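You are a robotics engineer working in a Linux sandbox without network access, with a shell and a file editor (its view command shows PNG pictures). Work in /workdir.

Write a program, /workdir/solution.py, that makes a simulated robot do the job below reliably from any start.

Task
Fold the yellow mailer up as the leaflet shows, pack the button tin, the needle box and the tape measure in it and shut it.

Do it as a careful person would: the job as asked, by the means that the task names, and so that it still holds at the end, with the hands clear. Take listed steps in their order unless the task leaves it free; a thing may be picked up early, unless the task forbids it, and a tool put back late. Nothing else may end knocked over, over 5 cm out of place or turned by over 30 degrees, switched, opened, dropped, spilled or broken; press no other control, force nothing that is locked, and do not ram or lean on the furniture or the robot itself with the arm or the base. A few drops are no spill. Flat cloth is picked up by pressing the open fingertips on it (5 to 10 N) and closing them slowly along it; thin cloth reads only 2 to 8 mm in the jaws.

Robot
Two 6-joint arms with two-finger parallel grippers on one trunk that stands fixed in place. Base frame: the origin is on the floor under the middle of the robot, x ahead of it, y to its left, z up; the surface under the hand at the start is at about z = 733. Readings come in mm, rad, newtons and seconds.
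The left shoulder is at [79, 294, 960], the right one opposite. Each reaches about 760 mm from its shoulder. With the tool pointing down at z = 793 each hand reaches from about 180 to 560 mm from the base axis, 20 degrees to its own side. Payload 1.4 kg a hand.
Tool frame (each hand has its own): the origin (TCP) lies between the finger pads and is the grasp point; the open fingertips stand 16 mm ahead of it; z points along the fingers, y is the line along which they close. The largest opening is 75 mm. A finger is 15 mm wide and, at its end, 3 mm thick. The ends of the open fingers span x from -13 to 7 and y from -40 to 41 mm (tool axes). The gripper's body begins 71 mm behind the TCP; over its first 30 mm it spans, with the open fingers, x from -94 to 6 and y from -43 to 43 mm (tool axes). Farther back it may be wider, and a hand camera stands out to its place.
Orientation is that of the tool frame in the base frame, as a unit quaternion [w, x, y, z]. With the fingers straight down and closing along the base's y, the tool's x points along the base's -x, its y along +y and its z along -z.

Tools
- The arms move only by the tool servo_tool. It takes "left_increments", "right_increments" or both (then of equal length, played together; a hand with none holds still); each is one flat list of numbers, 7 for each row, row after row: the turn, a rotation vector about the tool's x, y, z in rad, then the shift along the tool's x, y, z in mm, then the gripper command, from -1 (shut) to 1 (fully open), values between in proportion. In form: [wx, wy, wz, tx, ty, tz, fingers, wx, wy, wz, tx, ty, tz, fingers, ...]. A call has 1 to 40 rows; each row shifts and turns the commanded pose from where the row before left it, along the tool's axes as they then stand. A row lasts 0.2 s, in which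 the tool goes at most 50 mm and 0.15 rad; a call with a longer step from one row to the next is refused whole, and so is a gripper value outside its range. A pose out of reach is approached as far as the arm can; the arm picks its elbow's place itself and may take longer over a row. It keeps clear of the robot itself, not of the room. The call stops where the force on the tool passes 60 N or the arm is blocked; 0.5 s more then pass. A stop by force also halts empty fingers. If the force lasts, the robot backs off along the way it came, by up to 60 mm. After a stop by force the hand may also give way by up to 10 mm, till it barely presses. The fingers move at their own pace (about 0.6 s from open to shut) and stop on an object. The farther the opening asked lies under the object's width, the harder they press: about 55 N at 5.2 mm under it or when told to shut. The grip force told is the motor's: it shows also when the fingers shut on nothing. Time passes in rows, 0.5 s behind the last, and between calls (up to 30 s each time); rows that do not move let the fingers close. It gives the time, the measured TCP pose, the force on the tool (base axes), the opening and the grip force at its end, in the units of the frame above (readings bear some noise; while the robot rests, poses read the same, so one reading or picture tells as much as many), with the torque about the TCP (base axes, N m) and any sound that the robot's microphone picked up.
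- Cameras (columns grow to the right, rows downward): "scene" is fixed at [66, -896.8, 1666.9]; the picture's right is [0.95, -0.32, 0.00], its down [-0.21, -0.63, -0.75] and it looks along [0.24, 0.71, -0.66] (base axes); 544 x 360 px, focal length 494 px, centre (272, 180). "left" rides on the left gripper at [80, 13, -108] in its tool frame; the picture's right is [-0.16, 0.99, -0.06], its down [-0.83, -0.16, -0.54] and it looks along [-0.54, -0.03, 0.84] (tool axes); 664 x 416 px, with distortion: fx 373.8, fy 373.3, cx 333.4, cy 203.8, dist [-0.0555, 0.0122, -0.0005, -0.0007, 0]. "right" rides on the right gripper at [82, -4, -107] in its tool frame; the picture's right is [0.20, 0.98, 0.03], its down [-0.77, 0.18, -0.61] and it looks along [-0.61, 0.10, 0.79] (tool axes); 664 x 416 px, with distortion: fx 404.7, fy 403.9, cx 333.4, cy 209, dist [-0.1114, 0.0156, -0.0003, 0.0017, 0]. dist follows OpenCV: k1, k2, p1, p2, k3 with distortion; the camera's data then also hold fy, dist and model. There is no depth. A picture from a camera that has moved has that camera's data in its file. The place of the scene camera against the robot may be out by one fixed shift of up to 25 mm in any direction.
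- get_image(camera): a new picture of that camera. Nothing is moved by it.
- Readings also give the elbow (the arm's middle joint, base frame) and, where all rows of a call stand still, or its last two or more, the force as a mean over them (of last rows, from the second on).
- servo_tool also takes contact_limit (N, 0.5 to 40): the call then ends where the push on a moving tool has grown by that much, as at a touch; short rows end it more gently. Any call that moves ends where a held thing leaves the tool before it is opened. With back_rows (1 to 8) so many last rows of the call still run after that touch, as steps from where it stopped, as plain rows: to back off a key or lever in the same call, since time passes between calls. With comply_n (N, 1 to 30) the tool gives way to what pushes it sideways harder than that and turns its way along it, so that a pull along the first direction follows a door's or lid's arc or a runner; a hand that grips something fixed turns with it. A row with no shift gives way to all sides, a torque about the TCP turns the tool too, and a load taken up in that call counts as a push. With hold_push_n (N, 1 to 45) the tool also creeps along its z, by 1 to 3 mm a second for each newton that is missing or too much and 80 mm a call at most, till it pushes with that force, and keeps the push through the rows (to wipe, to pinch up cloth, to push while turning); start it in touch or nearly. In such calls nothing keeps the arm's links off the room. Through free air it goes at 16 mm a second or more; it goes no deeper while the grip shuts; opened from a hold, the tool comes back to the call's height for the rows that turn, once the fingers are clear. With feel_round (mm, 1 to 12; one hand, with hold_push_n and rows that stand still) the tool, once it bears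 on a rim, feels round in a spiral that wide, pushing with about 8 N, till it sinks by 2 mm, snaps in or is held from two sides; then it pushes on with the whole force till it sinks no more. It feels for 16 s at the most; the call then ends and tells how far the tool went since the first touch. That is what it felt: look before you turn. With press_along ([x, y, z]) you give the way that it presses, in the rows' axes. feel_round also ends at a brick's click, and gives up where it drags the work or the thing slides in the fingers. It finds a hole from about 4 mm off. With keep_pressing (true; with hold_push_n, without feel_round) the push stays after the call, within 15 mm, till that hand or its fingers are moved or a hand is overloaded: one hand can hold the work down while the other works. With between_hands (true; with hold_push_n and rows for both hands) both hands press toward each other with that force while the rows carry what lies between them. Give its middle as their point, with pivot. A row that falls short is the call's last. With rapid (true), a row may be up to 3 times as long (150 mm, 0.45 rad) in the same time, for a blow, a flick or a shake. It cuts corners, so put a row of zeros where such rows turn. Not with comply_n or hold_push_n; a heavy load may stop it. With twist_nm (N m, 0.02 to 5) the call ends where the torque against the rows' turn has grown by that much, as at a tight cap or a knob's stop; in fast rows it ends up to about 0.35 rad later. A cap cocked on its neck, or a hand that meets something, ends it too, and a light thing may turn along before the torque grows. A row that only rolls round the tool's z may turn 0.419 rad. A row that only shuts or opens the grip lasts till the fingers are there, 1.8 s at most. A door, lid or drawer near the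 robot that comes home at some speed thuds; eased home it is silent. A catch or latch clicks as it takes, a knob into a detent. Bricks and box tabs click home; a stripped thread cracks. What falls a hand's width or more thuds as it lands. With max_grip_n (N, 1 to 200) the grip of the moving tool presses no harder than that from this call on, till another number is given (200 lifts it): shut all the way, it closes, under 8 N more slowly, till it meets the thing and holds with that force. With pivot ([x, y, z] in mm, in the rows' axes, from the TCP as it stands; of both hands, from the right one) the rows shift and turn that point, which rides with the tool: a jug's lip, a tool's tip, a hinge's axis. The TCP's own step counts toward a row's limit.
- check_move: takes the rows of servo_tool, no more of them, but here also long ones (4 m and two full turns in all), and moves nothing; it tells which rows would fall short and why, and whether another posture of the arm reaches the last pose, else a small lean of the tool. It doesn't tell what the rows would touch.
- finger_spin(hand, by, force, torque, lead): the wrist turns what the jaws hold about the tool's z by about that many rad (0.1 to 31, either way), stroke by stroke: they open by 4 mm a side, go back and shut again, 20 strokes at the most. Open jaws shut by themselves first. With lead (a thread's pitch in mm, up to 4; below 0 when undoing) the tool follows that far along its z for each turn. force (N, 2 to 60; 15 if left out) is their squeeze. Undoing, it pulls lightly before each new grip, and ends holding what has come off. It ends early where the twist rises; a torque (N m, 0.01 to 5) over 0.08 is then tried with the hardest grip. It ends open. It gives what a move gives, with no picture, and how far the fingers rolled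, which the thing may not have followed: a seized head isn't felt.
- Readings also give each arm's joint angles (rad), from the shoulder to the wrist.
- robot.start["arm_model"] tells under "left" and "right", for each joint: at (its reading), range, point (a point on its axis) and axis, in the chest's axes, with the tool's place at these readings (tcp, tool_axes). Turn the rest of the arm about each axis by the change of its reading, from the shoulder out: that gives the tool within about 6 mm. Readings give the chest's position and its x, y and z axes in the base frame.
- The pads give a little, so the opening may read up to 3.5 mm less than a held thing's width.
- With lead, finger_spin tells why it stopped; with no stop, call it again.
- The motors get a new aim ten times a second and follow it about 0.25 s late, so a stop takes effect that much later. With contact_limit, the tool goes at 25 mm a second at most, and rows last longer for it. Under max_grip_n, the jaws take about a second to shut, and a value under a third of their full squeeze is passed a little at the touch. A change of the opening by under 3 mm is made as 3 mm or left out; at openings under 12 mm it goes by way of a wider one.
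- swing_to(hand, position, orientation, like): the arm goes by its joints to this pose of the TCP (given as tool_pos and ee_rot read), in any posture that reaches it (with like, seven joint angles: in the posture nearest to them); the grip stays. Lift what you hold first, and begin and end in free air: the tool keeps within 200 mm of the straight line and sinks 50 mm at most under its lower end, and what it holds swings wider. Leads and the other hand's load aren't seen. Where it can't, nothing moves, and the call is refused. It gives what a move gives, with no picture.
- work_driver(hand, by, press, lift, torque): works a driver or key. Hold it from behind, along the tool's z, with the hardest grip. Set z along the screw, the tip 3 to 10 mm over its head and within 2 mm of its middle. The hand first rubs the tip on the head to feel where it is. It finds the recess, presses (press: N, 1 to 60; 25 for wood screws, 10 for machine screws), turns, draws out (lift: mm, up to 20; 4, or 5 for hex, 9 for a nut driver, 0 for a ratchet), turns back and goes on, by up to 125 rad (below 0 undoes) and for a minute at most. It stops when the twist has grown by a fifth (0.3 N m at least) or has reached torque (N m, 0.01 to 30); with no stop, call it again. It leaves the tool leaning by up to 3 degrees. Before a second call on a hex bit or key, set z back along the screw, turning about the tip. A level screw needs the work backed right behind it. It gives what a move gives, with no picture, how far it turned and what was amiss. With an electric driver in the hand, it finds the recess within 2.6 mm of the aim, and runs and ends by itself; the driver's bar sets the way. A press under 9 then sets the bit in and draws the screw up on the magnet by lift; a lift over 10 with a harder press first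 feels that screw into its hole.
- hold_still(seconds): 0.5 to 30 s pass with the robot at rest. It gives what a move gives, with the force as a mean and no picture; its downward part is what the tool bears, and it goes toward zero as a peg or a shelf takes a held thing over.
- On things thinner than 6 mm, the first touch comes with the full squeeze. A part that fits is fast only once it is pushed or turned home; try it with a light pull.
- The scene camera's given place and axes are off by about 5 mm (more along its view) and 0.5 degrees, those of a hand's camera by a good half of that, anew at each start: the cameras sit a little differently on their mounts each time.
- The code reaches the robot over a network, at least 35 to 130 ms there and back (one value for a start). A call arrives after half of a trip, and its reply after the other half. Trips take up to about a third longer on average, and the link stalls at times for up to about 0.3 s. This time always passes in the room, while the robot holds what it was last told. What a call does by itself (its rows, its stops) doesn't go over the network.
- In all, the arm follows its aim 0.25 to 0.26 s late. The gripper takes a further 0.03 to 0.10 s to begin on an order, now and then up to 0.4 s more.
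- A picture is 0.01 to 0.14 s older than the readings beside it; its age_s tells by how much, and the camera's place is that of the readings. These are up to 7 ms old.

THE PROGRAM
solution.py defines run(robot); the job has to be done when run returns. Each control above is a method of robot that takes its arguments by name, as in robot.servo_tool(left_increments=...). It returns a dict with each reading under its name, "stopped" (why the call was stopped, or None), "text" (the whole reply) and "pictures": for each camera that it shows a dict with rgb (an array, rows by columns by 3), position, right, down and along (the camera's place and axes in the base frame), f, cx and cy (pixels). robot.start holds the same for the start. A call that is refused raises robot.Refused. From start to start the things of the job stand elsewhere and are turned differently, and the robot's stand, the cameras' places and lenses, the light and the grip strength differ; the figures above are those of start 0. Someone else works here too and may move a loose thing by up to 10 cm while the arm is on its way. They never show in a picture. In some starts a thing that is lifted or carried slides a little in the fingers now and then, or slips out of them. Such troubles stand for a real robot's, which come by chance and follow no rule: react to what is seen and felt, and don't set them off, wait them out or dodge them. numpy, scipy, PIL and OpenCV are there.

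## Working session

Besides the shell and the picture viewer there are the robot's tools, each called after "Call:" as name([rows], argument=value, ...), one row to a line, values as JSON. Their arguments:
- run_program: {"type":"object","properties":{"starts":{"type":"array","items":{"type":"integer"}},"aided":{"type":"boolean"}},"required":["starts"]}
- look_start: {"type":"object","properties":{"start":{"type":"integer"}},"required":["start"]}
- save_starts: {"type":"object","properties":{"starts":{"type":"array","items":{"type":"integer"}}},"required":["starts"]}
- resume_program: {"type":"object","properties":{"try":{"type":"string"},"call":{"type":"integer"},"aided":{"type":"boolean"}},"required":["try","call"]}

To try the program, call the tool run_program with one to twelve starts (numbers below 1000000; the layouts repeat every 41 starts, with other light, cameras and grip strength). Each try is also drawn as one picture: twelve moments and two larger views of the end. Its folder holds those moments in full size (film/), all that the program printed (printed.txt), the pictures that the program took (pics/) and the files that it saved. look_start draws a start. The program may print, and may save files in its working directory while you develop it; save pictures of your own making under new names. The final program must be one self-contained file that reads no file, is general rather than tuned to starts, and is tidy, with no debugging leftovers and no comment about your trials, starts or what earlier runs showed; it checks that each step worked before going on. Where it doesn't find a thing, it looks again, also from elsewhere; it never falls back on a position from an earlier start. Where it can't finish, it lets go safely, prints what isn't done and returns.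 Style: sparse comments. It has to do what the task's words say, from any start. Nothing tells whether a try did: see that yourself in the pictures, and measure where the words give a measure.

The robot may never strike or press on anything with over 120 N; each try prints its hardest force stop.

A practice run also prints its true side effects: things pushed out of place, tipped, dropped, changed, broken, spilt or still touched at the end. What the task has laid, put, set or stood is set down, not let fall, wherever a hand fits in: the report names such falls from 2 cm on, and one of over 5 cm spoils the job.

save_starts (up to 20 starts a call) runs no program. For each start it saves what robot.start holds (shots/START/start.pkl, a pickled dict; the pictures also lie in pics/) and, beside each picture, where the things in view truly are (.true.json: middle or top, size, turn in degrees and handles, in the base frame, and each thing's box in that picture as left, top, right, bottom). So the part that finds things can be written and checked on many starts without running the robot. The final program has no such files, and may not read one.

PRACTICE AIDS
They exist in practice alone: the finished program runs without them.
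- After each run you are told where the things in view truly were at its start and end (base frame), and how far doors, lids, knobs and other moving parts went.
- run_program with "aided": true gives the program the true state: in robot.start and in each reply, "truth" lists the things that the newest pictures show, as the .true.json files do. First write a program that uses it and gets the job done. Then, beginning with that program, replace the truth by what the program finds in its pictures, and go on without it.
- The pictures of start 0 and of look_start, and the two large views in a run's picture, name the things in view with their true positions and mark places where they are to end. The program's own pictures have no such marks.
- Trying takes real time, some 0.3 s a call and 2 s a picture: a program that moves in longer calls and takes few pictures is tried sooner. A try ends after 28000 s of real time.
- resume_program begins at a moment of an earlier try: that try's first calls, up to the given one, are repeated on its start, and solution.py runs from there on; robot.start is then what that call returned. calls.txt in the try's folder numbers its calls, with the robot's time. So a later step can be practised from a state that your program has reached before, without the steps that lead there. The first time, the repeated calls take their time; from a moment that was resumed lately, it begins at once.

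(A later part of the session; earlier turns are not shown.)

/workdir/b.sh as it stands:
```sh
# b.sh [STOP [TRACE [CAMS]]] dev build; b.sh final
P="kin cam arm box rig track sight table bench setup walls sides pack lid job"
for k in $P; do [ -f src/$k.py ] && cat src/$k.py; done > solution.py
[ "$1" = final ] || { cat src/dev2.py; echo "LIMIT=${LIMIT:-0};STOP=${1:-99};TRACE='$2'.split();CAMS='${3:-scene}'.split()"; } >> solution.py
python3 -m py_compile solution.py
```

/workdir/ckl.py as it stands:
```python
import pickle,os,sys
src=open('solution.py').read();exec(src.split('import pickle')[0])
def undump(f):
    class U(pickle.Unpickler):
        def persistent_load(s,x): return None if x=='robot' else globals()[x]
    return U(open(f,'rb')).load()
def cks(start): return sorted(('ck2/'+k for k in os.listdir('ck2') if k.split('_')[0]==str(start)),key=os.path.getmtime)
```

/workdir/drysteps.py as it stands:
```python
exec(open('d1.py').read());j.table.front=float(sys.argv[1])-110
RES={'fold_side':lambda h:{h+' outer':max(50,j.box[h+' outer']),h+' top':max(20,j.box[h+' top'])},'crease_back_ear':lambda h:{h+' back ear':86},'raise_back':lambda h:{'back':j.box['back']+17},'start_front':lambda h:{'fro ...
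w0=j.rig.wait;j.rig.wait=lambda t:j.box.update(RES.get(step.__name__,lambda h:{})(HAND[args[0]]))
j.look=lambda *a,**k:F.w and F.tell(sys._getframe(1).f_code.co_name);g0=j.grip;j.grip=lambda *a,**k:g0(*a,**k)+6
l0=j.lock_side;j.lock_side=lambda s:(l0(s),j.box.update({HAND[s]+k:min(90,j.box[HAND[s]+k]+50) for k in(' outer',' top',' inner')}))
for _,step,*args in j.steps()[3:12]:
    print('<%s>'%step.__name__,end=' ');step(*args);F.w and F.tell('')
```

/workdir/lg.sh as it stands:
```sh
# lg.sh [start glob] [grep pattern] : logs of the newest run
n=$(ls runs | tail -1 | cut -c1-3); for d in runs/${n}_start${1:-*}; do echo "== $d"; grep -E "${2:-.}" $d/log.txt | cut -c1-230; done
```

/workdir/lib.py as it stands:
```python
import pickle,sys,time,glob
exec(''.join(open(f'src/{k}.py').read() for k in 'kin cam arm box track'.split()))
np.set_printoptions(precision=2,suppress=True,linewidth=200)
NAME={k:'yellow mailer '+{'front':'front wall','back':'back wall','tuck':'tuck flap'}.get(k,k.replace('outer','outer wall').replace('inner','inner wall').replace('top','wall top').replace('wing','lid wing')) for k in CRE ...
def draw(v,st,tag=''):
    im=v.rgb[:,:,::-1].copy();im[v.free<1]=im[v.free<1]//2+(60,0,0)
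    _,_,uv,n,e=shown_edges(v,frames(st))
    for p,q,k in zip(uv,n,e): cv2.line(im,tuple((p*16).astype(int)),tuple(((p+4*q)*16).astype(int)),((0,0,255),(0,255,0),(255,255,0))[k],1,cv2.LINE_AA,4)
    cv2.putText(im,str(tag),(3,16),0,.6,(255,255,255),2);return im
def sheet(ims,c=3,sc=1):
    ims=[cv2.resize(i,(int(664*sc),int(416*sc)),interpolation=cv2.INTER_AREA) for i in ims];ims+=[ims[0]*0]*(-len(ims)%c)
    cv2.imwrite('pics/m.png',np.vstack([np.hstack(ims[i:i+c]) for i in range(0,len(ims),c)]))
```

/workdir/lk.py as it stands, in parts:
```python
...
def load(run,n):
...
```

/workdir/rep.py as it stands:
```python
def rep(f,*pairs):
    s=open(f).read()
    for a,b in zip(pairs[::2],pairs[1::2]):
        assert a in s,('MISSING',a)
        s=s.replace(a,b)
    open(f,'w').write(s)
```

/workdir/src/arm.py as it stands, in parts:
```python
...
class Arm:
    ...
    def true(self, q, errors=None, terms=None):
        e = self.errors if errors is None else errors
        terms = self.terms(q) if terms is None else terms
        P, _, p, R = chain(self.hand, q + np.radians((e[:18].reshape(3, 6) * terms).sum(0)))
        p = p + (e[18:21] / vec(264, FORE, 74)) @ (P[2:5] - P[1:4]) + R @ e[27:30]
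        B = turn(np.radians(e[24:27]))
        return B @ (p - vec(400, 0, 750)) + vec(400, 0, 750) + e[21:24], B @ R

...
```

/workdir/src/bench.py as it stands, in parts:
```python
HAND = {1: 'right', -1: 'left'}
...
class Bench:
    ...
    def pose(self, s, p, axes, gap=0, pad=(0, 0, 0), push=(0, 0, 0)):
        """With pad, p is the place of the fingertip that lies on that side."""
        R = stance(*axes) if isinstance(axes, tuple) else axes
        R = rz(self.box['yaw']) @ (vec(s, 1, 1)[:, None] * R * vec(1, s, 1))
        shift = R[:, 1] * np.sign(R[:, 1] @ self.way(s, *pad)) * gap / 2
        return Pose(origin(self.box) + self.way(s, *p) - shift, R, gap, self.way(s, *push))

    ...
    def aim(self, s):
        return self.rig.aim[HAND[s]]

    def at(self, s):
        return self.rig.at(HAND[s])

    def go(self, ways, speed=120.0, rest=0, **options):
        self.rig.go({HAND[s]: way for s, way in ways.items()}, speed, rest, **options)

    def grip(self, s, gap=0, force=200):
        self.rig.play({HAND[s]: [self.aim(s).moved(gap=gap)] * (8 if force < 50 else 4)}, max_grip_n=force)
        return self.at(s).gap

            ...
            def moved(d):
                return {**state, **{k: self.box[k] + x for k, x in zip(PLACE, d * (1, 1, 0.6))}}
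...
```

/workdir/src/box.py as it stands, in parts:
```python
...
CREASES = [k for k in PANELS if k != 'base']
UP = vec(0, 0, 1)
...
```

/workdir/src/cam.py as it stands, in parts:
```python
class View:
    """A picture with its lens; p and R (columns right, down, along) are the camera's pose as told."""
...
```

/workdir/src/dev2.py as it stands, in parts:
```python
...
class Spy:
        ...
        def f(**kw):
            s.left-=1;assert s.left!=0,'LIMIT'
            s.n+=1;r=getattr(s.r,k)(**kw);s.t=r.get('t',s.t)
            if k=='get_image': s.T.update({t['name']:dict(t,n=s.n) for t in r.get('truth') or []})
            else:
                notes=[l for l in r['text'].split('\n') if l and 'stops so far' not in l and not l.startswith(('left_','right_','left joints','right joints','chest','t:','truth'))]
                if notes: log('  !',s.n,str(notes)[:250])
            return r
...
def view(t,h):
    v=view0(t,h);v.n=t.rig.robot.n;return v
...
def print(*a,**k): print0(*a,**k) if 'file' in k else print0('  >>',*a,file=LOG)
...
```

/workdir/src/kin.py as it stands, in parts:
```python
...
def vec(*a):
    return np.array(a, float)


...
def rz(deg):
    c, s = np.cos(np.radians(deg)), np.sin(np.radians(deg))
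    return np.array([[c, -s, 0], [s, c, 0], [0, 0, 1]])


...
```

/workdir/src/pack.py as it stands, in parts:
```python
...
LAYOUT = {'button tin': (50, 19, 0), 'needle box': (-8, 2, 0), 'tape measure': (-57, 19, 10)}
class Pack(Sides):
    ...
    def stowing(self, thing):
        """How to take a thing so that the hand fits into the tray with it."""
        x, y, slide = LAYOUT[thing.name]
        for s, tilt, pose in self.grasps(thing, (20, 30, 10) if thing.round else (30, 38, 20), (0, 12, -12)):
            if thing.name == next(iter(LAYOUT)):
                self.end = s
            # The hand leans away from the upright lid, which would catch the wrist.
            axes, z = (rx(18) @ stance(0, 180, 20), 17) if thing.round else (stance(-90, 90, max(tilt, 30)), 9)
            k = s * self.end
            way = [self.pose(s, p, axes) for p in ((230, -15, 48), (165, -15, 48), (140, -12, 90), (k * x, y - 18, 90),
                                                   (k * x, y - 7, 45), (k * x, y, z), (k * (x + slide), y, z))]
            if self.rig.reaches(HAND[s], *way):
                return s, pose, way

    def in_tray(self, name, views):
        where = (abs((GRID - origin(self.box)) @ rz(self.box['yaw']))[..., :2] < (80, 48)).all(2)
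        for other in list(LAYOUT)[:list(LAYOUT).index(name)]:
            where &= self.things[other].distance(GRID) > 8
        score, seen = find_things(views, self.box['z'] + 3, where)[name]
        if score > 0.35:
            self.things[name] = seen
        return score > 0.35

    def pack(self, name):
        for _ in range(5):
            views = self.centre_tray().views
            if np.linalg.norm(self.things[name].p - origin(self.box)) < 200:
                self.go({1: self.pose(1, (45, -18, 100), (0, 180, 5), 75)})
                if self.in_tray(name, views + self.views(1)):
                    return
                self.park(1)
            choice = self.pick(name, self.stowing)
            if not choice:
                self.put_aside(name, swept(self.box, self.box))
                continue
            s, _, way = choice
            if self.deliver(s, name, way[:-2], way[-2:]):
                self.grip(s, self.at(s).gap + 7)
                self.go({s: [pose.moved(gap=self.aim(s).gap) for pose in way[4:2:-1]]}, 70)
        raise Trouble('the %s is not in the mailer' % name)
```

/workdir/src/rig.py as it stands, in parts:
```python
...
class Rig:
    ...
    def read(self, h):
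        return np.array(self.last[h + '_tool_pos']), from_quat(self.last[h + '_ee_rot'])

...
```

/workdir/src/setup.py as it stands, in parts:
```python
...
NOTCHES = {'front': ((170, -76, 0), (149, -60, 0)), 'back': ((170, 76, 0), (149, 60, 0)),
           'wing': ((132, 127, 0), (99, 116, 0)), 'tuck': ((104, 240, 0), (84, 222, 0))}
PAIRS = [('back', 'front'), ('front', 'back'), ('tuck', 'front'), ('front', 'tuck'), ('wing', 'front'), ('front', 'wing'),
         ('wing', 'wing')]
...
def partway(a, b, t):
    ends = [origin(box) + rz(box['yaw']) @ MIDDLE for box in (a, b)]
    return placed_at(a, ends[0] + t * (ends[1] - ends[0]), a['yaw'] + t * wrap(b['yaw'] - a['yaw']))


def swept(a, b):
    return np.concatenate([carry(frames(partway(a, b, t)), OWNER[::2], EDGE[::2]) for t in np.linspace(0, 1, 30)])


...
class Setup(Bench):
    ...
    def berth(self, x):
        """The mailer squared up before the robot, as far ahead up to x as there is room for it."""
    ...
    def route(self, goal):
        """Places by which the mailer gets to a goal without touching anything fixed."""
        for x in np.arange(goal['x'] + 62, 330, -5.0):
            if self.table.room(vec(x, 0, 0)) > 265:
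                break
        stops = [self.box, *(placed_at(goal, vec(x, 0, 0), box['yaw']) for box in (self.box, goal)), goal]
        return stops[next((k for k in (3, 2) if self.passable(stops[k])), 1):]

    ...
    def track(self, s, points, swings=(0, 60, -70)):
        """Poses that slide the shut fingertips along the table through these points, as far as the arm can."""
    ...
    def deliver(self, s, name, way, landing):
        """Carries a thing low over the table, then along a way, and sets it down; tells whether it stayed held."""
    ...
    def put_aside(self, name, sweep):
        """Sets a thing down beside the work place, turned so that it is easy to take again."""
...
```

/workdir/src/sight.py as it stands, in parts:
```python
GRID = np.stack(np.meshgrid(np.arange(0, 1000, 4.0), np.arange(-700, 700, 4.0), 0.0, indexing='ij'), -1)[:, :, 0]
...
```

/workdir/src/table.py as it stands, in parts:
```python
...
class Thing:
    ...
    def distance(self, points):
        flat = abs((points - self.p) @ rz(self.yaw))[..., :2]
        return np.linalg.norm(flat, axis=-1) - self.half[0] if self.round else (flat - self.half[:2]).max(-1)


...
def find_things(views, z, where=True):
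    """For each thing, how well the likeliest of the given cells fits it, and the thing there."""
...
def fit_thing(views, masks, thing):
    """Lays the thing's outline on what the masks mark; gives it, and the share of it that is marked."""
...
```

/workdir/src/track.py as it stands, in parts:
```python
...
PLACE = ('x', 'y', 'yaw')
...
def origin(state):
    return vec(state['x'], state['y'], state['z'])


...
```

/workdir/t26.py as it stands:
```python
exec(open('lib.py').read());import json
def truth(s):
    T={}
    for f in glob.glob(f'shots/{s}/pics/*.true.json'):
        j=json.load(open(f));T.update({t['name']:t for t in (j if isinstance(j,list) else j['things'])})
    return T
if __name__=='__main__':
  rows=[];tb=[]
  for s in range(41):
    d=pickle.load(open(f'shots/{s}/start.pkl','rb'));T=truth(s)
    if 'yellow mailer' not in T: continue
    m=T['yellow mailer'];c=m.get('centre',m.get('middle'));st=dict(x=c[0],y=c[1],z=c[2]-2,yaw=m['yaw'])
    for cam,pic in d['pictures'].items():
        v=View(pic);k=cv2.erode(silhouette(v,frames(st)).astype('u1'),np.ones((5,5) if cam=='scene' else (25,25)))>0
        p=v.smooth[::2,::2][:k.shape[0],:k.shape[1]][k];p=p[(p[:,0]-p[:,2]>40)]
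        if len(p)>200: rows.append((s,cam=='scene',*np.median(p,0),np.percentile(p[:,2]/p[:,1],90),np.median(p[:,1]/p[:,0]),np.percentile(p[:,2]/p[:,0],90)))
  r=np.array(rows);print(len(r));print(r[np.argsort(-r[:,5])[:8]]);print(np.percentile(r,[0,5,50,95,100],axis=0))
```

View /workdir/pics/m.png

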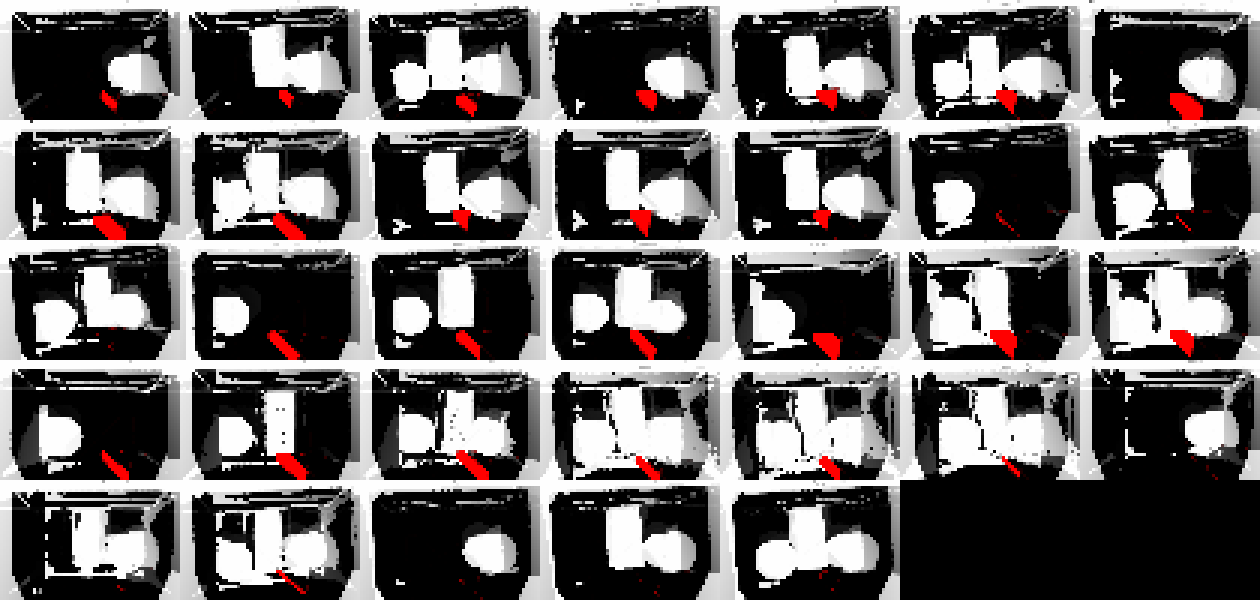

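```bash
cd /workdir && python3 - <<'E'
from rep import rep
rep('src/pack.py','''    def in_tray(self, name, views):
        where = (abs((GRID - origin(self.box)) @ rz(self.box['yaw']))[..., :2] < (80, 48)).all(2)
        for other in list(LAYOUT)[:list(LAYOUT).index(name)]:
            where &= self.things[other].distance(GRID) > 8
        score, seen = find_things(views, self.box['z'] + 3, where)[name]
        if score > 0.35:
            self.things[name] = seen
        return score > 0.35
''','''    def inside(self, thing):
        return (abs((thing.p - origin(self.box)) @ rz(self.box['yaw']))[:2] < (85, 55)).all()

    def in_tray(self, name, views):
        """Colours are dull in the tray's shade, so this looks for the thing's shape in what is not card."""
        masks = [(view.card == 0) & (view.smooth.max(2) > 30) for view in views]
        seen, share = fit_thing(views, masks, Thing(name, self.things[name].p + 3 * UP, self.box['yaw'] + 90))
        return share > 0.7 and self.inside(seen)
''','''            if not choice:
                self.put_aside(name, swept(self.box, self.box))
                continue
            s, _, way = choice
            if self.deliver(s, name, way[:-2], way[-2:]):
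                self.grip(s, self.at(s).gap + 7)
                self.go({s: [pose.moved(gap=self.aim(s).gap) for pose in way[4:2:-1]]}, 70)
''','''            if choice:
                s, _, way = choice
                if self.deliver(s, name, way[:-2], way[-2:]):
                    self.grip(s, self.at(s).gap + 7)
                    self.go({s: [pose.moved(gap=self.aim(s).gap) for pose in way[4:2:-1]]}, 70)
            elif not self.inside(self.things[name]):
                self.put_aside(name, swept(self.box, self.box))
''','''        x, y, slide = LAYOUT[thing.name]
''','''        if self.inside(thing):
            return None
        x, y, slide = LAYOUT[thing.name]
''')
E
sh b.sh; cat > it3.py <<'E'
__name__='x';exec(open('lk.py').read())
cases=pickle.load(open('it.pkl','rb'));rng=np.random.default_rng(0)
def V(d):
    v=View.__new__(View);v.__dict__=d;return v
for run,n,k,box,vs,T,off in cases:
    vs=[V(d) for d in vs];name=list(LAYOUT)[k];p=vec(*(T[name]['centre']+off)[:2],box['z']);o=[]
    for _ in range(3):
        masks = [(view.card == 0) & (view.smooth.max(2) > 30) for view in vs]
        seen,share=fit_thing(vs,masks,Thing(name,p+rng.normal(0,9,3)*(1,1,0)+3*UP,box['yaw']+90));o.append('%.2f(%d)'%(share,np.linalg.norm((seen.p-p)[:2])))
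    print(run[9:],k,*o,end=' | ')
E
python3 it3.py; sh lg.sh 5 | tail -30 | cut -c1-170
```

```text
start0 0 0.87(6) 0.88(6) 0.85(7) | start0 1 0.89(9) 0.84(87) 0.88(8) | start0 2 0.94(4) 0.94(5) 0.93(3) | start9 0 0.86(4) 0.85(6) 0.86(5) | start9 1 0.88(5) 0.89(5) 0.87(4) | start9 2 0.89(8) 0.90(6) 0.91(4) | start1 0 0.89(5) 0.90(4) 0.88(7) | start1 1 0.91(5) 0.92(6) 0.92(6) | start1 2 0.90(7) 0.90(8) 0.89(13) | start10 1 0.93(4) 0.93(4) 0.93(4) | start10 1 0.91(6) 0.91(6) 0.91(5) | start10 1 0.93(5) 0.92(5) 0.92(5) | start11 0 0.92(2) 0.92(3) 0.91(4) | start11 1 0.84(4) 0.84(3) 0.84(6) | start11 2 0.92(17) 0.90(19) 0.90(17) | start2 0 0.93(3) 0.93(3) 0.93(4) | start2 1 0.89(5) 0.90(5) 0.92(7) | start2 2 0.90(29) 0.91(28) 0.91(29) | start3 0 0.92(5) 0.91(6) 0.91(6) | start3 1 0.88(4) 0.86(10) 0.90(33) | start3 2 0.95(20) 0.96(19) 0.95(20) | start39 0 0.92(10) 0.91(10) 0.91(10) | start39 1 0.88(6) 0.87(3) 0.86(4) | start39 2 0.95(19) 0.94(20) 0.96(19) | start4 2 0.96(6) 0.96(7) 0.96(7) | start4 2 0.98(9) 0.98(9) 0.98(9) | start4 2 0.97(7) 0.97(7) 0.96(7) | start6 0 0.89(5) 0.88(5) 0.87(6) | start6 1 0.83(15) 0.83(15) 0.83(15) | start6 2 0.93(9) 0.93(9) 0.93(9) | start8 0 0.91(2) 0.89(3) 0.92(2) | start8 1 0.93(5) 0.92(5) 0.94(6) | start8 2 0.94(3) 0.92(5) 0.91(5) | == runs/109_start5
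  50   59s survey: box(388,-250,20) err(0,0,0)
CK 0 survey call 50
  54   tape measure (320,-456,722) seen (321,-457,722,4) true(324,-460,735,141,0)
  58   tape measure (321,-457,722) seen (321,-455,722,2) true(324,-460,735,141,0)
  71   tape measure (401,-463,722) seen (399,-462,722,4) true(403,-467,735,177,0)
  76   button tin (272,144,722) seen (272,148,722,1) true(263,145,737,96,0)
  80   button tin (272,148,722) seen (271,150,721,7) true(263,145,737,96,0)
  93   button tin (400,385,722) seen (401,385,722,5) true(390,388,737,177,0)
  98   needle box (344,80,722) seen (345,81,722,138) true(340,81,735,140,0)
 102   needle box (345,81,722) seen (345,81,721,138) true(340,81,735,140,0)
 115   needle box (397,485,722) seen (399,483,722,28) true(384,488,735,-150,0)
 120  158s look_round 414 0.91: box(388,-250,20) err(0,0,0)
 131  175s look_round 511 0.95: box(362,-177,20) err(1,0,0)
 142  192s look_round 541 0.95: box(336,-105,21) err(2,0,-1)
  >> trouble: the mailer is out of reach
 156  206s look_round 540 0.96: box(335,-104,21) err(2,0,-1)
  >> trouble: the mailer is out of reach
 170  220s look_round 534 0.95: box(335,-104,21) err(2,0,-1)
  >> trouble: the mailer is out of reach
FAILED
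 183  232s end: box(335,-104,21) err(2,0,-1)
real 215s
```

```bash
cd /workdir && ls -t *.py *.sh | head -40 | tr '\n' ' '; grep -l "steer\|square_up" *.py; cat dry.py; ls ck2 | cut -d_ -f1 | sort -nu | tr '\n' ' '; cat src/rig.py
```

```text
it3.py solution.py it2.py it.py ov.sh drysteps.py t60.py sv.py d6.py t9.py t8.py w1.py lk.py t.py ckl.py vw.py b.sh d5.py t52.py t51.py t50.py pv.py clear.py dry.py t37.py lib.py lk3.py lk2.py d4.py d2.py d3.py d1.py lg.sh t36.py t35.py t34.py t33.py t32.py t31.py t30.py d2.py
d4.py
solution.py
t8.py
# dry.py [start]: runs solution.py on an ideal robot, reports reach and clearances
import sys,pickle,numpy as np,runpy
from scipy.spatial import cKDTree
from scipy.spatial.transform import Rotation as Rot
S={};exec(open('solution.py').read().split('import pickle')[0],S);chain,solve=S['chain'],S['solve_arm']
def cloud(h,p,R,gap):
    L=[]
    for z in np.arange(16,-60,-5.):
        t=np.interp(-z,[-16,5,50],[2.5,7,25]);xb=np.interp(-z,[-16,32,48],[-6,-50,-92])
        for x in np.linspace(xb,6,6):
            for s in(1,-1): L+=[(x,s*gap/2,z),(x,s*(gap/2+t),z)]
    L+=[(x,y,z) for x in np.linspace(-94,6,8) for y in np.linspace(-43,43,7) for z in(-71,-86)]
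    L+=[(-44+32*np.cos(a),32*np.sin(a),z) for a in np.arange(0,6.28,.4) for z in range(-100,-200,-12)]
    L+=[(88+x,y,-120+z) for x in(-13,13) for y in(-13,13) for z in(-13,13)]+[(x,0,-130) for x in range(0,80,10)]
    P=chain(h,solve(h,p,R)[0])[0];u=np.random.RandomState(0).randn(60,3);u*=38/np.linalg.norm(u,axis=1)[:,None]
    z=chain(h,solve(h,p,R)[0])[1][4]*(1 if h=='left' else -1);v=u-np.outer(u@z,z);v*=31/np.linalg.norm(v,axis=1)[:,None]
    return np.r_[np.array(L)@R.T+p,P[3]+u,(P[3]+P[4])/2+u,P[4]+86*z+v[:30],P[4]+60*z+v[30:],[P[4]+86*z]]
class Fake:
    class Refused(Exception): pass
    def __init__(s,n):
        s.start=pickle.load(open(f'shots/{n}/start.pkl','rb'));s.r=dict(s.start,text='t:',stopped=None);s.w={};s.C={};s.todo={'left':[],'right':[]}
        for h in s.todo: s.C[h]=[cloud(h,np.array(s.r[h+'_tool_pos']),S['from_quat'](s.r[h+'_ee_rot']),75)]*2
    def servo_tool(s,**k):
        def low(n,v,lim):
            if v<lim: s.w[n]=round(float(min(v,s.w.get(n,1e9))),2 if lim<1 else None)
        rows={h:np.reshape(k[h+'_increments'],(-1,7)) for h in('left','right') if h+'_increments' in k}
        for i in range(len(next(iter(rows.values())))):
            for h in rows:
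                r=rows[h][i];low('step',50-np.linalg.norm(r[3:6]),0);low('turn',.15-np.linalg.norm(r[:3]),0);gap=(r[6]+1)*37.5
                (p,R),qa=s.todo[h].pop(0);a,A=chain(h,qa)[2:]
                b,B=chain(h,qa+(solve(h,p,R)[0]-qa)*S['FLEX']/(1+S['FLEX']))[2:];q=Rot.from_matrix(B).as_quat()
                s.r.update({h+'_tool_pos':list(b),h+'_ee_rot':[q[3],*q[:3]],h+'_opening':gap})
                low(h[0]+'room',solve(h,p,R)[1],.08);s.C[h]=c,_=cloud(h,p,R,gap),cloud(h,a,A,gap)
                low(h[0]+'body',np.hypot(np.maximum(c[:,0]-135,0),np.maximum(abs(c[:,2]-835)-50,0)).min(),18)
            D=lambda a,b:cKDTree(a).query(b)[0].min()
            low('cc',D(s.C['left'][0],s.C['right'][0]),35)
            for h in rows: low('ca',D(s.C[h][0],s.C['left' if h=='right' else 'right'][1]),15)
        return dict(s.r)
    def tell(s,tag):
        print(tag,s.w or '',end='; ');s.w={}
    def hold_still(s,**k): return dict(s.r)
    def get_image(s,camera): return dict(s.r,truth=[])
F=Fake(37);Rig=S['Rig'];cmd=Rig.command;row=Rig.row;QS={'left':[],'right':[]}
def command(g,h,pose):
    o=cmd(g,h,pose);QS[h].append((o.p,o.R,g.q[h]));return o
def row2(g,h,pose):
    r=row(g,h,pose);F.todo[h].append((g.sent[h],min(QS[h][-200:],key=lambda k:np.linalg.norm(k[0]-pose.p)+100*np.linalg.norm(k[1]-pose.R))[2]));return r
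Rig.row,Rig.command=row2,command
j=S['Job'](F);j.box.update(z=735,x=float(sys.argv[1]));globals().update({k:v for k,v in S.items() if k not in globals()})
j.views=lambda *s:(F.w and F.tell(sys._getframe(1).f_code.co_name)) or []
exec(sys.argv[2] if len(sys.argv)>2 else open('drysteps.py').read());F.tell('end');print()
0 1 2 3 4 5 6 7 8 9 10 11 34 39 

TIP = vec(0, 0, 16)


class Trouble(Exception):
    pass


class Pose:
    """Where a hand's fingertips (midway between them) are, its axes, its opening and the force it exerts."""

    def __init__(self, p, R, gap=0.0, push=(0, 0, 0)):
        self.p, self.R, self.gap, self.push = np.array(p, float), R, float(gap), np.array(push, float)

    def moved(self, d=(0, 0, 0), gap=None, push=(0, 0, 0)):
        return Pose(self.p + d, self.R, self.gap if gap is None else gap, push)

    def toward(self, other, t):
        return Pose(self.p + t * (other.p - self.p), self.R @ turn(t * turn_of(self.R.T @ other.R)),
                    self.gap + t * (other.gap - self.gap), self.push + t * (other.push - self.push))


def stance(camera, toward=0.0, tilt=0.0):
    """Tool axes: upright with the camera at this bearing, then tilted to point toward a bearing."""
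    return rz(toward) @ ry(-tilt) @ rz(camera + 180 - toward) @ DOWN


class Rig:
    """Moves both hands through true poses."""

    def __init__(self, robot):
        self.robot, self.last = robot, robot.start
        self.arm = {h: Arm(h) for h in HANDS}
        self.sent, self.aim, self.q, self.lead = {h: self.read(h) for h in HANDS}, {}, {}, {}
        self.clicks, self.carried, self.adrift, self.chest = 0, {}, set(), 166
        for h in HANDS:
            self.adopt(h, self.last[h + '_opening'])

    def read(self, h):
        return np.array(self.last[h + '_tool_pos']), from_quat(self.last[h + '_ee_rot'])

    def angles(self, h):
        """The joint angles, with the flex under load that the motors don't see."""
        q = solve_arm(h, *self.read(h))[0]
        return q - FLEX * (solve_arm(h, *self.sent[h])[0] - self.lead[h] - q)

    def at(self, h):
        p, R = self.arm[h].true(self.angles(h))
        return Pose(p + R @ TIP, R, self.last[h + '_opening'])

    def holds(self):
        return all(self.last[h + '_opening'] > 0.75 * width for h, width in self.carried.items())

    def adopt(self, h, gap):
        self.lead[h] = np.zeros(6)
        self.q[h], self.aim[h] = self.angles(h), self.at(h).moved(gap=gap)

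    def rebase(self, h):
        p, R = self.arm[h].true(self.q[h])
        self.aim[h] = Pose(p + R @ TIP, R, self.aim[h].gap)

    def joints(self, h, pose):
        return self.arm[h].joints(pose.p - pose.R @ TIP, pose.R)

    def reaches(self, h, *poses):
        """Whether the arm takes these poses with room to spare, clear of the robot's chest."""
        for pose in poses:
            q, room = self.joints(h, pose)
            if room < 0.1:
                return False
            solids = self.arm[h].solids(q, pose.gap)
            corners = np.concatenate([*solids[:2], solids[2] + (16, 0, 0), solids[3], *solids[-2:]])
            if ((corners[:, 0] < self.chest) & (corners[:, 2] < 915)).any():
                return False
        return True

    def command(self, h, pose):
        q, room = self.joints(h, pose)
        if room < 0.005:
            raise Trouble('the %s hand cannot reach %s' % (h, pose.p.round()))
        # The command leads each joint by its friction.
        lead = self.lead[h]
        self.lead[h] = np.clip(lead + 3 * (q - self.q[h]), np.minimum(lead, -DRAG), np.maximum(lead, DRAG))
        self.lead[h] += (np.clip(self.lead[h], -DRAG, DRAG) - self.lead[h]) * np.minimum(1, 10 * abs(q - self.q[h]))
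        P, A, p, R = chain(h, q)
        wind = np.cross(A, p + R @ TIP - P) @ pose.push / STIFFNESS
        self.aim[h], self.q[h] = pose, q
        return Pose(*chain(h, q + self.lead[h] + wind)[2:], pose.gap)

    def row(self, h, pose):
        p0, R0 = self.sent[h]
        self.sent[h] = pose.p, pose.R
        return [*turn_of(R0.T @ pose.R), *(R0.T @ (pose.p - p0)), np.clip(pose.gap / 37.5 - 1, -1, 1)]

    def paced(self, orders):
        """The same orders, with steps put in where they lie more than a row apart."""
        steps = {h: [Pose(*self.sent[h])] for h in orders}
        for poses in zip(*orders.values()):
            legs = {h: (steps[h][-1], pose) for h, pose in zip(orders, poses)}
            n = int(max(max(np.linalg.norm(b.p - a.p) / 48, np.linalg.norm(turn_of(a.R.T @ b.R)) / 0.145)
                        for a, b in legs.values())) + 1
            for h, (a, b) in legs.items():
                steps[h] += [a.toward(b, (k + 1) / n).moved(gap=b.gap) for k in range(n)]
        return {h: poses[1:] for h, poses in steps.items()}

    def send(self, orders, options):
        """Plays the first of these orders; gives those that are left."""
        orders, sent, done = self.paced(orders), dict(self.sent), 40
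        rows = {h + '_increments': [float(x) for pose in poses[:done] for x in self.row(h, pose)]
                for h, poses in orders.items()}
        try:
            self.hear(self.robot.servo_tool(**rows, **options))
        except self.robot.Refused as why:
            self.sent = sent
            raise Trouble(str(why))
        stopped = self.last['stopped']
        if stopped or 'short' in self.last['text']:
            self.sent, self.adrift = {h: self.read(h) for h in HANDS}, set(HANDS)
            self.chest += 10 * ("robot's body" in self.last['text'])
            if not self.holds() or 'left the tool' not in str(stopped):
                raise Trouble('a move was cut short: %s' % stopped)
            # A stop also takes the push off the hand that holds the work.
            done = int(stopped.split('row')[1].split()[0])
            count = max(map(len, orders.values()))
            orders = {h: orders.get(h, [Pose(*sent[h], self.aim[h].gap)] * count) for h in HANDS}
            orders = {h: poses + poses[-1:] for h, poses in orders.items()}
        return {h: poses[done:] for h, poses in orders.items()}

    def play(self, paths, **options):
        gaps = {h: self.aim[h].gap for h in HANDS}
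        try:
            orders = {h: [self.command(h, pose) for pose in path] for h, path in paths.items()}
            while all(orders.values()):
                orders = self.send(orders, options)
        except Trouble:
            for h in HANDS:
                self.adopt(h, gaps[h] and self.last[h + '_opening'])
            raise

    def resync(self, h):
        """After a stop the command is known only roughly. It lies midway between the rests reached from two sides."""
        self.adrift.discard(h)
        q, rests = solve_arm(h, *self.sent[h])[0], []
        for swing in (0.025, -0.025):
            self.send({h: [Pose(*chain(h, q + k * swing)[2:], self.aim[h].gap) for k in (1, 1, 0.5, 0, 0)]}, {})
            rests.append(solve_arm(h, *self.read(h))[0])
        self.sent[h], self.lead[h] = chain(h, np.mean(rests, axis=0))[2:], DRAG.copy()

    def hear(self, reply):
        self.last = reply
        self.clicks += reply['text'].count('click')

    def wait(self, seconds):
        self.hear(self.robot.hold_still(seconds=seconds))

    def go(self, ways, speed=120.0, rest=0, **options):
        """Takes each named hand through its poses, in step with the other."""
        ways = {h: [w] if isinstance(w, Pose) else list(w) for h, w in ways.items()}
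        paths = {h: [self.aim[h]] for h in ways}
        for i in range(max(map(len, ways.values()))):
            legs = {h: (paths[h][-1], w[min(i, len(w) - 1)]) for h, w in ways.items()}
            n = max(max(np.linalg.norm(b.p - a.p) / (0.2 * speed), np.linalg.norm(turn_of(a.R.T @ b.R)) / 0.125,
                        abs(b.gap - a.gap) / 25, np.linalg.norm(b.push - a.push) / 4, 1) for a, b in legs.values())
            n = int(np.ceil(n - 1e-6))
            for h, (a, b) in legs.items():
                paths[h] += [a.toward(b, (k + 1) / n) for k in range(n)]
        self.play({h: p[1:] + p[-1:] * rest for h, p in paths.items()}, **options)

    def detour(self, h, goal):
        """Poses on the way along which the joints turn evenly to a goal."""
        end = self.joints(h, goal)[0]
        tools = map(self.arm[h].true, np.linspace(self.q[h], end, 2 + int(5 * abs(end - self.q[h]).max()))[1:-1])
        return [Pose(p + R @ TIP, R, goal.gap) for p, R in tools] + [goal]

    def settle(self, *hands, within=0.8):
        """Trims the commands of hands in free air till they stand where they should."""
        for _ in range(4):
            off = [h for h in hands if np.linalg.norm(self.at(h).p - self.aim[h].p) > within]
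            if not off:
                return
            for h in off:
                self.lead[h] = np.clip(self.lead[h] + self.q[h] - self.angles(h), -3 * DRAG, 3 * DRAG)
            self.play({h: [self.aim[h]] for h in off})

    def give(self, h, pose):
        """The matrix that tells how far (mm) the fingertips yield to a force."""
        P, A, p, R = chain(h, self.joints(h, pose)[0])
        levers = np.cross(A, p + R @ TIP - P)
        return levers.T / STIFFNESS @ levers

    def bear(self, h, steps, force=0.0, most=12.0, speed=70.0):
        """Follows (pose, way) steps against a resistance, pushing along each way as hard as it takes."""
        for i, (pose, way) in enumerate(steps + steps[-1:] * 4):
            self.go({h: pose.moved(push=pose.push + force * way)}, speed)
            lag = (pose.p - self.at(h).p) @ way
            if i >= len(steps) - 1 and (abs(lag) < 1.2 or force >= most):
                break
            force = np.clip(force + lag / (way @ self.give(h, pose) @ way), 0, most)
        return force

    def follow(self, ways, most=11.0):
        """Keeps the fingertips to these poses, whichever way a light load pushes them."""
        push, count = {h: self.aim[h].push for h in ways}, max(map(len, ways.values()))
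        for i in range(count + 4):
            self.go({h: way[min(i, len(way) - 1)].moved(push=push[h]) for h, way in ways.items()}, 40)
            lags = {h: self.aim[h].p - self.at(h).p for h in ways}
            if i >= count - 1 and max(map(np.linalg.norm, lags.values())) < 2:
                break
            for h, lag in lags.items():
                push[h] = push[h] + np.linalg.solve(self.give(h, self.aim[h]) + 0.5 * np.eye(3), lag)
                push[h] *= most / max(most, np.linalg.norm(push[h]))
```

```bash
cd /workdir && cat d2.py; echo ----; cat d4.py; echo ---; cat t8.py; echo ---; cat sv.py | head -30; cat src/arm.py
```

```text
exec(open('d1.py').read())
for n in range(41):
    m=truth(n).get('yellow mailer')
    j.box.update(x=m['centre'][0],y=m['centre'][1],yaw=m['yaw']);print(n,end=':')
    for k in range(5):
        g=j.berth(405)
        if np.allclose([j.box[k]-g[k] for k in 'xy']+[wrap(j.box['yaw']+90)],0): break
        try:
            if j.steer(j.route(g)[0]): print('S%d'%abs(wrap(j.box['yaw']+90)),end='')
            else: j.shove();print('p',end='')
        except Trouble as e: print(e)
        F.w and F.tell('');j.park(1,-1);F.w and F.tell('park')
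    print(end=' ')
----
exec(open('d1.py').read())
for n in (5,7,12,35,36):
    m=truth(n).get('yellow mailer')
    j.box.update(x=m['centre'][0],y=m['centre'][1],yaw=m['yaw']);print(n,end=':')
    for k in range(5):
        g=j.berth(405)
        if np.allclose([j.box[k]-g[k] for k in 'xy']+[wrap(j.box['yaw']+90)],0): break
        try:
            if j.steer(j.route(g)[0]): print('S%d'%abs(wrap(j.box['yaw']+90)),end='')
            else: j.shove();print('p',end='')
        except Trouble as e: print(e)
        F.w and F.tell('');j.park(1,-1);F.w and F.tell('park')
    print(end=' ')
---
exec(open('ckl.py').read())
I=lambda v:tuple(int(x) for x in v)
j=undump(cks(8)[-1])[0];j.rig.chest=166;j.box.update(x=347,y=-103,yaw=-76);print(j.table.front,j.berth(397)['x'])
def push(paths):
    for s,p in paths.items():
        h=HAND[s];j.rig.q[h]=j.rig.joints(h,j.fixed(s,*OVER_TRAY[0]).moved((-58,-30,0)))[0]
        for pose in j.rig.detour(h,p[0].moved(40*UP))+[p[0].moved(9*UP),p[-1]]:
            q,room=j.rig.joints(h,pose);so=j.rig.arm[h].solids(q,0)
            print(h[0],pose.p.round(),np.degrees(q).round(),[I(c[np.hypot(np.maximum(c[:,0]-135,0),np.maximum(abs(c[:,2]-835)-50,0)).argmin()]) for c in so[2:4]+so[-2:]])
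j.push=push
j.steer(j.route(j.berth(397))[0])
---
# survey views of a run, placed by the newest calibration of that start
from ckl import *
import json,glob
np.set_printoptions(precision=2,suppress=True,linewidth=200)
def survey(run):
    start=int(run.split('start')[1]);j,_,d=undump(cks(start)[-1]);mounts={f[0]:f[2] for f in j.sight.fixes};V=[]
    for f in sorted(glob.glob(run+'/pics/*.png'),key=lambda f:int(f.split('/')[-1].split('_')[0]))[3:27]:
        h=f[:-4].split('_')[-1];pic=json.load(open(f[:-3]+'json'));pic['rgb']=cv2.imread(f)[:,:,::-1]
        v=View(pic);v.hand,v.mount=h,mounts[h];R=v.R@v.mount[1].T;v.q=solve_arm(h,v.p-R@v.mount[0],R)[0]
        gap=(OVERVIEW+STUDY[::2])[len(V)//2][2]
        j.sight.placed(v).hide(j.rig.arm[h].solids(v.q,gap)[:3]);V.append(v)
    for a,b in zip(V[::2],V[1::2]):
        for v,o in((a,b),(b,a)): v.hide(j.rig.arm[o.hand].solids(o.q,40))
    T={}
    for f in glob.glob('shots/%d/pics/*.true.json'%(start%41)): T.update({t['name']:t for t in json.load(open(f))['things']})
    return j,V,{k:np.array(T[k]['centre'])+d['off']*(1,1,0) for k in THINGS if k in T}
RUNS={int(r.split('start')[1]):r for r in sorted(glob.glob('runs/*')) if os.path.exists(r+'/log.txt') and 'CK 0 ' in open(r+'/log.txt').read()}


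# Expected size of an arm's reading errors: joint zeros, gains and sags (deg), link lengths,
# base shift and lean, tool shift, camera shift and lean.
ERRORS = np.r_[[2.5] * 6, [0.6] * 6, [0.5] * 6, [1.5] * 3, [8] * 3, [0.8] * 3, [1] * 3, [3] * 3, [0.4] * 3]
DRAG = np.radians([0.11, 0.45, 0.42, 0.28, 0.26, 0.26])
STIFFNESS = vec(78, 78, 78, 10.5, 10.5, 10) * 1000
FLEX = vec(0.25, 0.08, 0.08, 0.07, 0.07, 0.12)


class Arm:
    """Relates what an arm's motors read to where its tool truly is."""

    def __init__(self, hand):
        self.hand = hand
        self.errors = np.zeros(len(ERRORS))

    def terms(self, q):
        P, A, _, R = chain(self.hand, q)
        spots = np.array([(P[1] + P[2]) / 2, (P[2] + P[3]) / 2, (P[3] + P[4]) / 2,
                          P[4] + 30 * R[:, 2], P[4] + 80 * R[:, 2]])
        weight = vec(13.7, 9.8, 4.4, 3.9, 6.9) / 1000
        lever = np.array([weight[max(j - 1, 0):] @ (spots[max(j - 1, 0):] - P[j]) for j in range(6)])
        load = (lever[:, 0] * A[:, 1] - lever[:, 1] * A[:, 0]) / vec(1, 8, 6, 1, 1, 1)
        return np.array([np.ones(6), q - vec(0.6, 0.7, 1.5, 0.7, 1.57, 0), load - vec(0, 0.8, 0.8, 0, 0, 0)])

    def true(self, q, errors=None, terms=None):
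        e = self.errors if errors is None else errors
        terms = self.terms(q) if terms is None else terms
        P, _, p, R = chain(self.hand, q + np.radians((e[:18].reshape(3, 6) * terms).sum(0)))
        p = p + (e[18:21] / vec(264, FORE, 74)) @ (P[2:5] - P[1:4]) + R @ e[27:30]
        B = turn(np.radians(e[24:27]))
        return B @ (p - vec(400, 0, 750)) + vec(400, 0, 750) + e[21:24], B @ R

    def joints(self, p, R):
        """The readings at which the tool truly has this pose, and the room to the limits."""
        a, A = p, R
        for _ in range(3):
            b, B = self.true(solve_arm(self.hand, a, A)[0])
            a, A = a + p - b, R @ B.T @ A
        return solve_arm(self.hand, a, A)

    def camera(self, q, mount, errors=None, terms=None):
        e = self.errors if errors is None else errors
        p, R = self.true(q, e, terms)
        return p + R @ (mount[0] + e[30:33]), R @ turn(np.radians(e[33:])) @ mount[1]

    def solids(self, q, gap):
        """Corners of convex solids around the fingers, the hand, its camera and the links."""
        p, R = self.true(q)
        finger = np.array([(x, gap / 2 + y, z) for z, back, thick in ((16, -6, 3), (-32, -50, 20), (-58, -92, 27))
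                           for x in (6, back) for y in (0, thick)])
        cube = np.array([(x, y, z) for x in (-1, 1) for y in (-1, 1) for z in (-1, 1)])
        parts = [finger, finger * (1, -1, 1), cube * (50, 70, 20) + (-44, 0, -79), cube * 15 + (88, 0, -122)]
        P = chain(self.hand, q)[0]
        ends = [*P[1:5], p + R @ vec(-44, 0, -110)]
        ball = np.r_[np.eye(3), -np.eye(3), cube / 3 ** 0.5]
        return [part @ R.T + p for part in parts] + [np.r_[a + 48 * ball, b + 44 * ball] for a, b in zip(ends, ends[1:])]
```

```bash
cd /workdir && cat d1.py | head -30; cat > sq.py <<'E'
exec(open('ckl.py').read())
I=lambda v:tuple(int(x) for x in v)
j=undump(cks(5)[-1])[0];j.rig.chest=166;j.box.update(x=335,y=-104,yaw=21);print(j.table.front,j.table.skew,j.berth(397)['x'],[(I([b[k] for k in PLACE])) for b in j.route(j.berth(397))])
goal=j.route(j.berth(397))[0]
stages=[j.box]+[partway(j.box,goal,t) for t in np.linspace(0,1,13)]
for pair in PAIRS:
    for k in (1,-1):
        points = {s: np.array([origin(box) + rz(box['yaw']) @ (vec(k * s, 1, 1) * NOTCHES[notch][i > 0]) for i, box in enumerate(stages)]) for s, notch in zip(HAND, pair)}
        apart = np.cumprod((points[-1] - points[1])[:, 1] > 185).sum()
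        print(pair,k,apart,int((points[-1] - points[1])[1, 1]),[(I(points[s][0][:2]),len(j.track(s,points[s]))) for s in HAND])
E
python3 sq.py
```

```text
exec(open('t26.py').read().split('if __name')[0].replace('exec(open(\'lib.py\').read());','import glob;'))
class T:
    def depth(s,p): return p[...,0]-150
    def room(s,p): return 300
j.table=T();j.park(1,-1);F.w={}
180 0.030000000000000304 342.0 [(342, 0, -90)]
('back', 'front') 1 0 -218 [((466, 27), 14), ((203, -235), 0)]
('back', 'front') -1 0 -5 [((149, -93), 0), ((520, -114), 14)]
('front', 'back') 1 0 5 [((520, -114), 14), ((149, -93), 0)]
('front', 'back') -1 2 218 [((203, -235), 0), ((466, 27), 14)]
('tuck', 'front') 1 0 -346 [((346, 157), 14), ((203, -235), 0)]
('tuck', 'front') -1 0 -179 [((151, 82), 0), ((520, -114), 14)]
('front', 'tuck') 1 1 179 [((520, -114), 14), ((151, 82), 0)]
('front', 'tuck') -1 6 346 [((203, -235), 0), ((346, 157), 14)]
('wing', 'front') 1 0 -253 [((412, 61), 14), ((203, -235), 0)]
('wing', 'front') -1 0 -75 [((166, -32), 0), ((520, -114), 14)]
('front', 'wing') 1 0 75 [((520, -114), 14), ((166, -32), 0)]
('front', 'wing') -1 4 253 [((203, -235), 0), ((412, 61), 14)]
('wing', 'wing') 1 0 -70 [((412, 61), 14), ((166, -32), 0)]
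('wing', 'wing') -1 0 70 [((166, -32), 0), ((412, 61), 14)]
```

```bash
cd /workdir && python3 - <<'E'
import json,glob
for n in range(41):
    T={}
    for f in glob.glob('shots/%d/pics/*.true.json'%n): T.update({t['name']:t for t in json.load(open(f))['things']})
    m=T.get('yellow mailer')
    if n==5: print({k:(v.get('centre'),v.get('size')) for k,v in T.items() if 'mailer ' not in k})
    print(n,m and ([int(x) for x in m['centre'][:2]],int(m['yaw'])),end='; ')
E
cat > t.py <<'E'
exec(open('ckl.py').read())
for n in (0,1,2,3,4,5,6,7,8,9,10,11,34,39):
    try:
        j=undump(cks(n)[-1])[0];j.box.update(dict.fromkeys(CREASES,0.0));print(n,j.table.front,j.berth(397)['x'],end='; ')
    except Exception as e: print(n,e)
E
python3 t.py
```

```text
0 ([418, -3], -28); 1 ([433, 0], -83); 2 ([437, -53], 151); 3 ([318, -76], -117); 4 ([360, 58], -43); {'yellow mailer': ([391.0, -244.0, 727.0], [196.0, 118.0, 3.0]), 'button tin': ([266.0, 151.0, 737.0], [55.0, 55.0, 23.0]), 'needle box': ([343.0, 87.0, 735.0], [80.0, 34.0, 20.0]), 'tape measure': ([327.0, -454.0, 735.0], [54.0, 54.0, 20.0])}
5 ([391, -244], 21); 6 ([454, -165], -90); 7 ([553, -67], 76); 8 ([353, -96], -76); 9 ([390, -36], -81); 10 ([466, -28], -158); 11 ([417, -107], -125); 12 ([499, 86], 155); 13 ([421, -17], -89); 14 ([377, -113], -62); 15 ([480, -60], -39); 16 ([401, 119], -173); 17 ([451, 70], -163); 18 ([452, 3], -107); 19 ([435, -45], -179); 20 ([475, -38], -60); 21 ([409, -96], -41); 22 ([429, -126], 98); 23 ([454, 19], -92); 24 ([481, 20], -135); 25 ([386, -147], 144); 26 ([464, -137], -95); 27 ([291, -103], -62); 28 ([414, -157], -109); 29 ([432, 101], -110); 30 ([315, -256], -30); 31 ([488, -145], -14); 32 ([379, 66], -67); 33 ([445, 46], 112); 34 ([385, 0], -97); 35 ([376, -92], 91); 36 ([458,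 -207], 29); 37 ([350, -85], -92); 38 ([373, -48], -87); 39 ([322, -16], -4); 40 ([398, -146], 129); 0 196 387.0; 1 316 397.0; 2 252 397.0; 3 188 367.0; 4 216 362.0; 5 180 342.0; 6 244 397.0; 7 244 397.0; 8 196 347.0; 9 176 397.0; 10 204 397.0; 11 192 392.0; 34 268 397.0; 39 180 322.0; 
```

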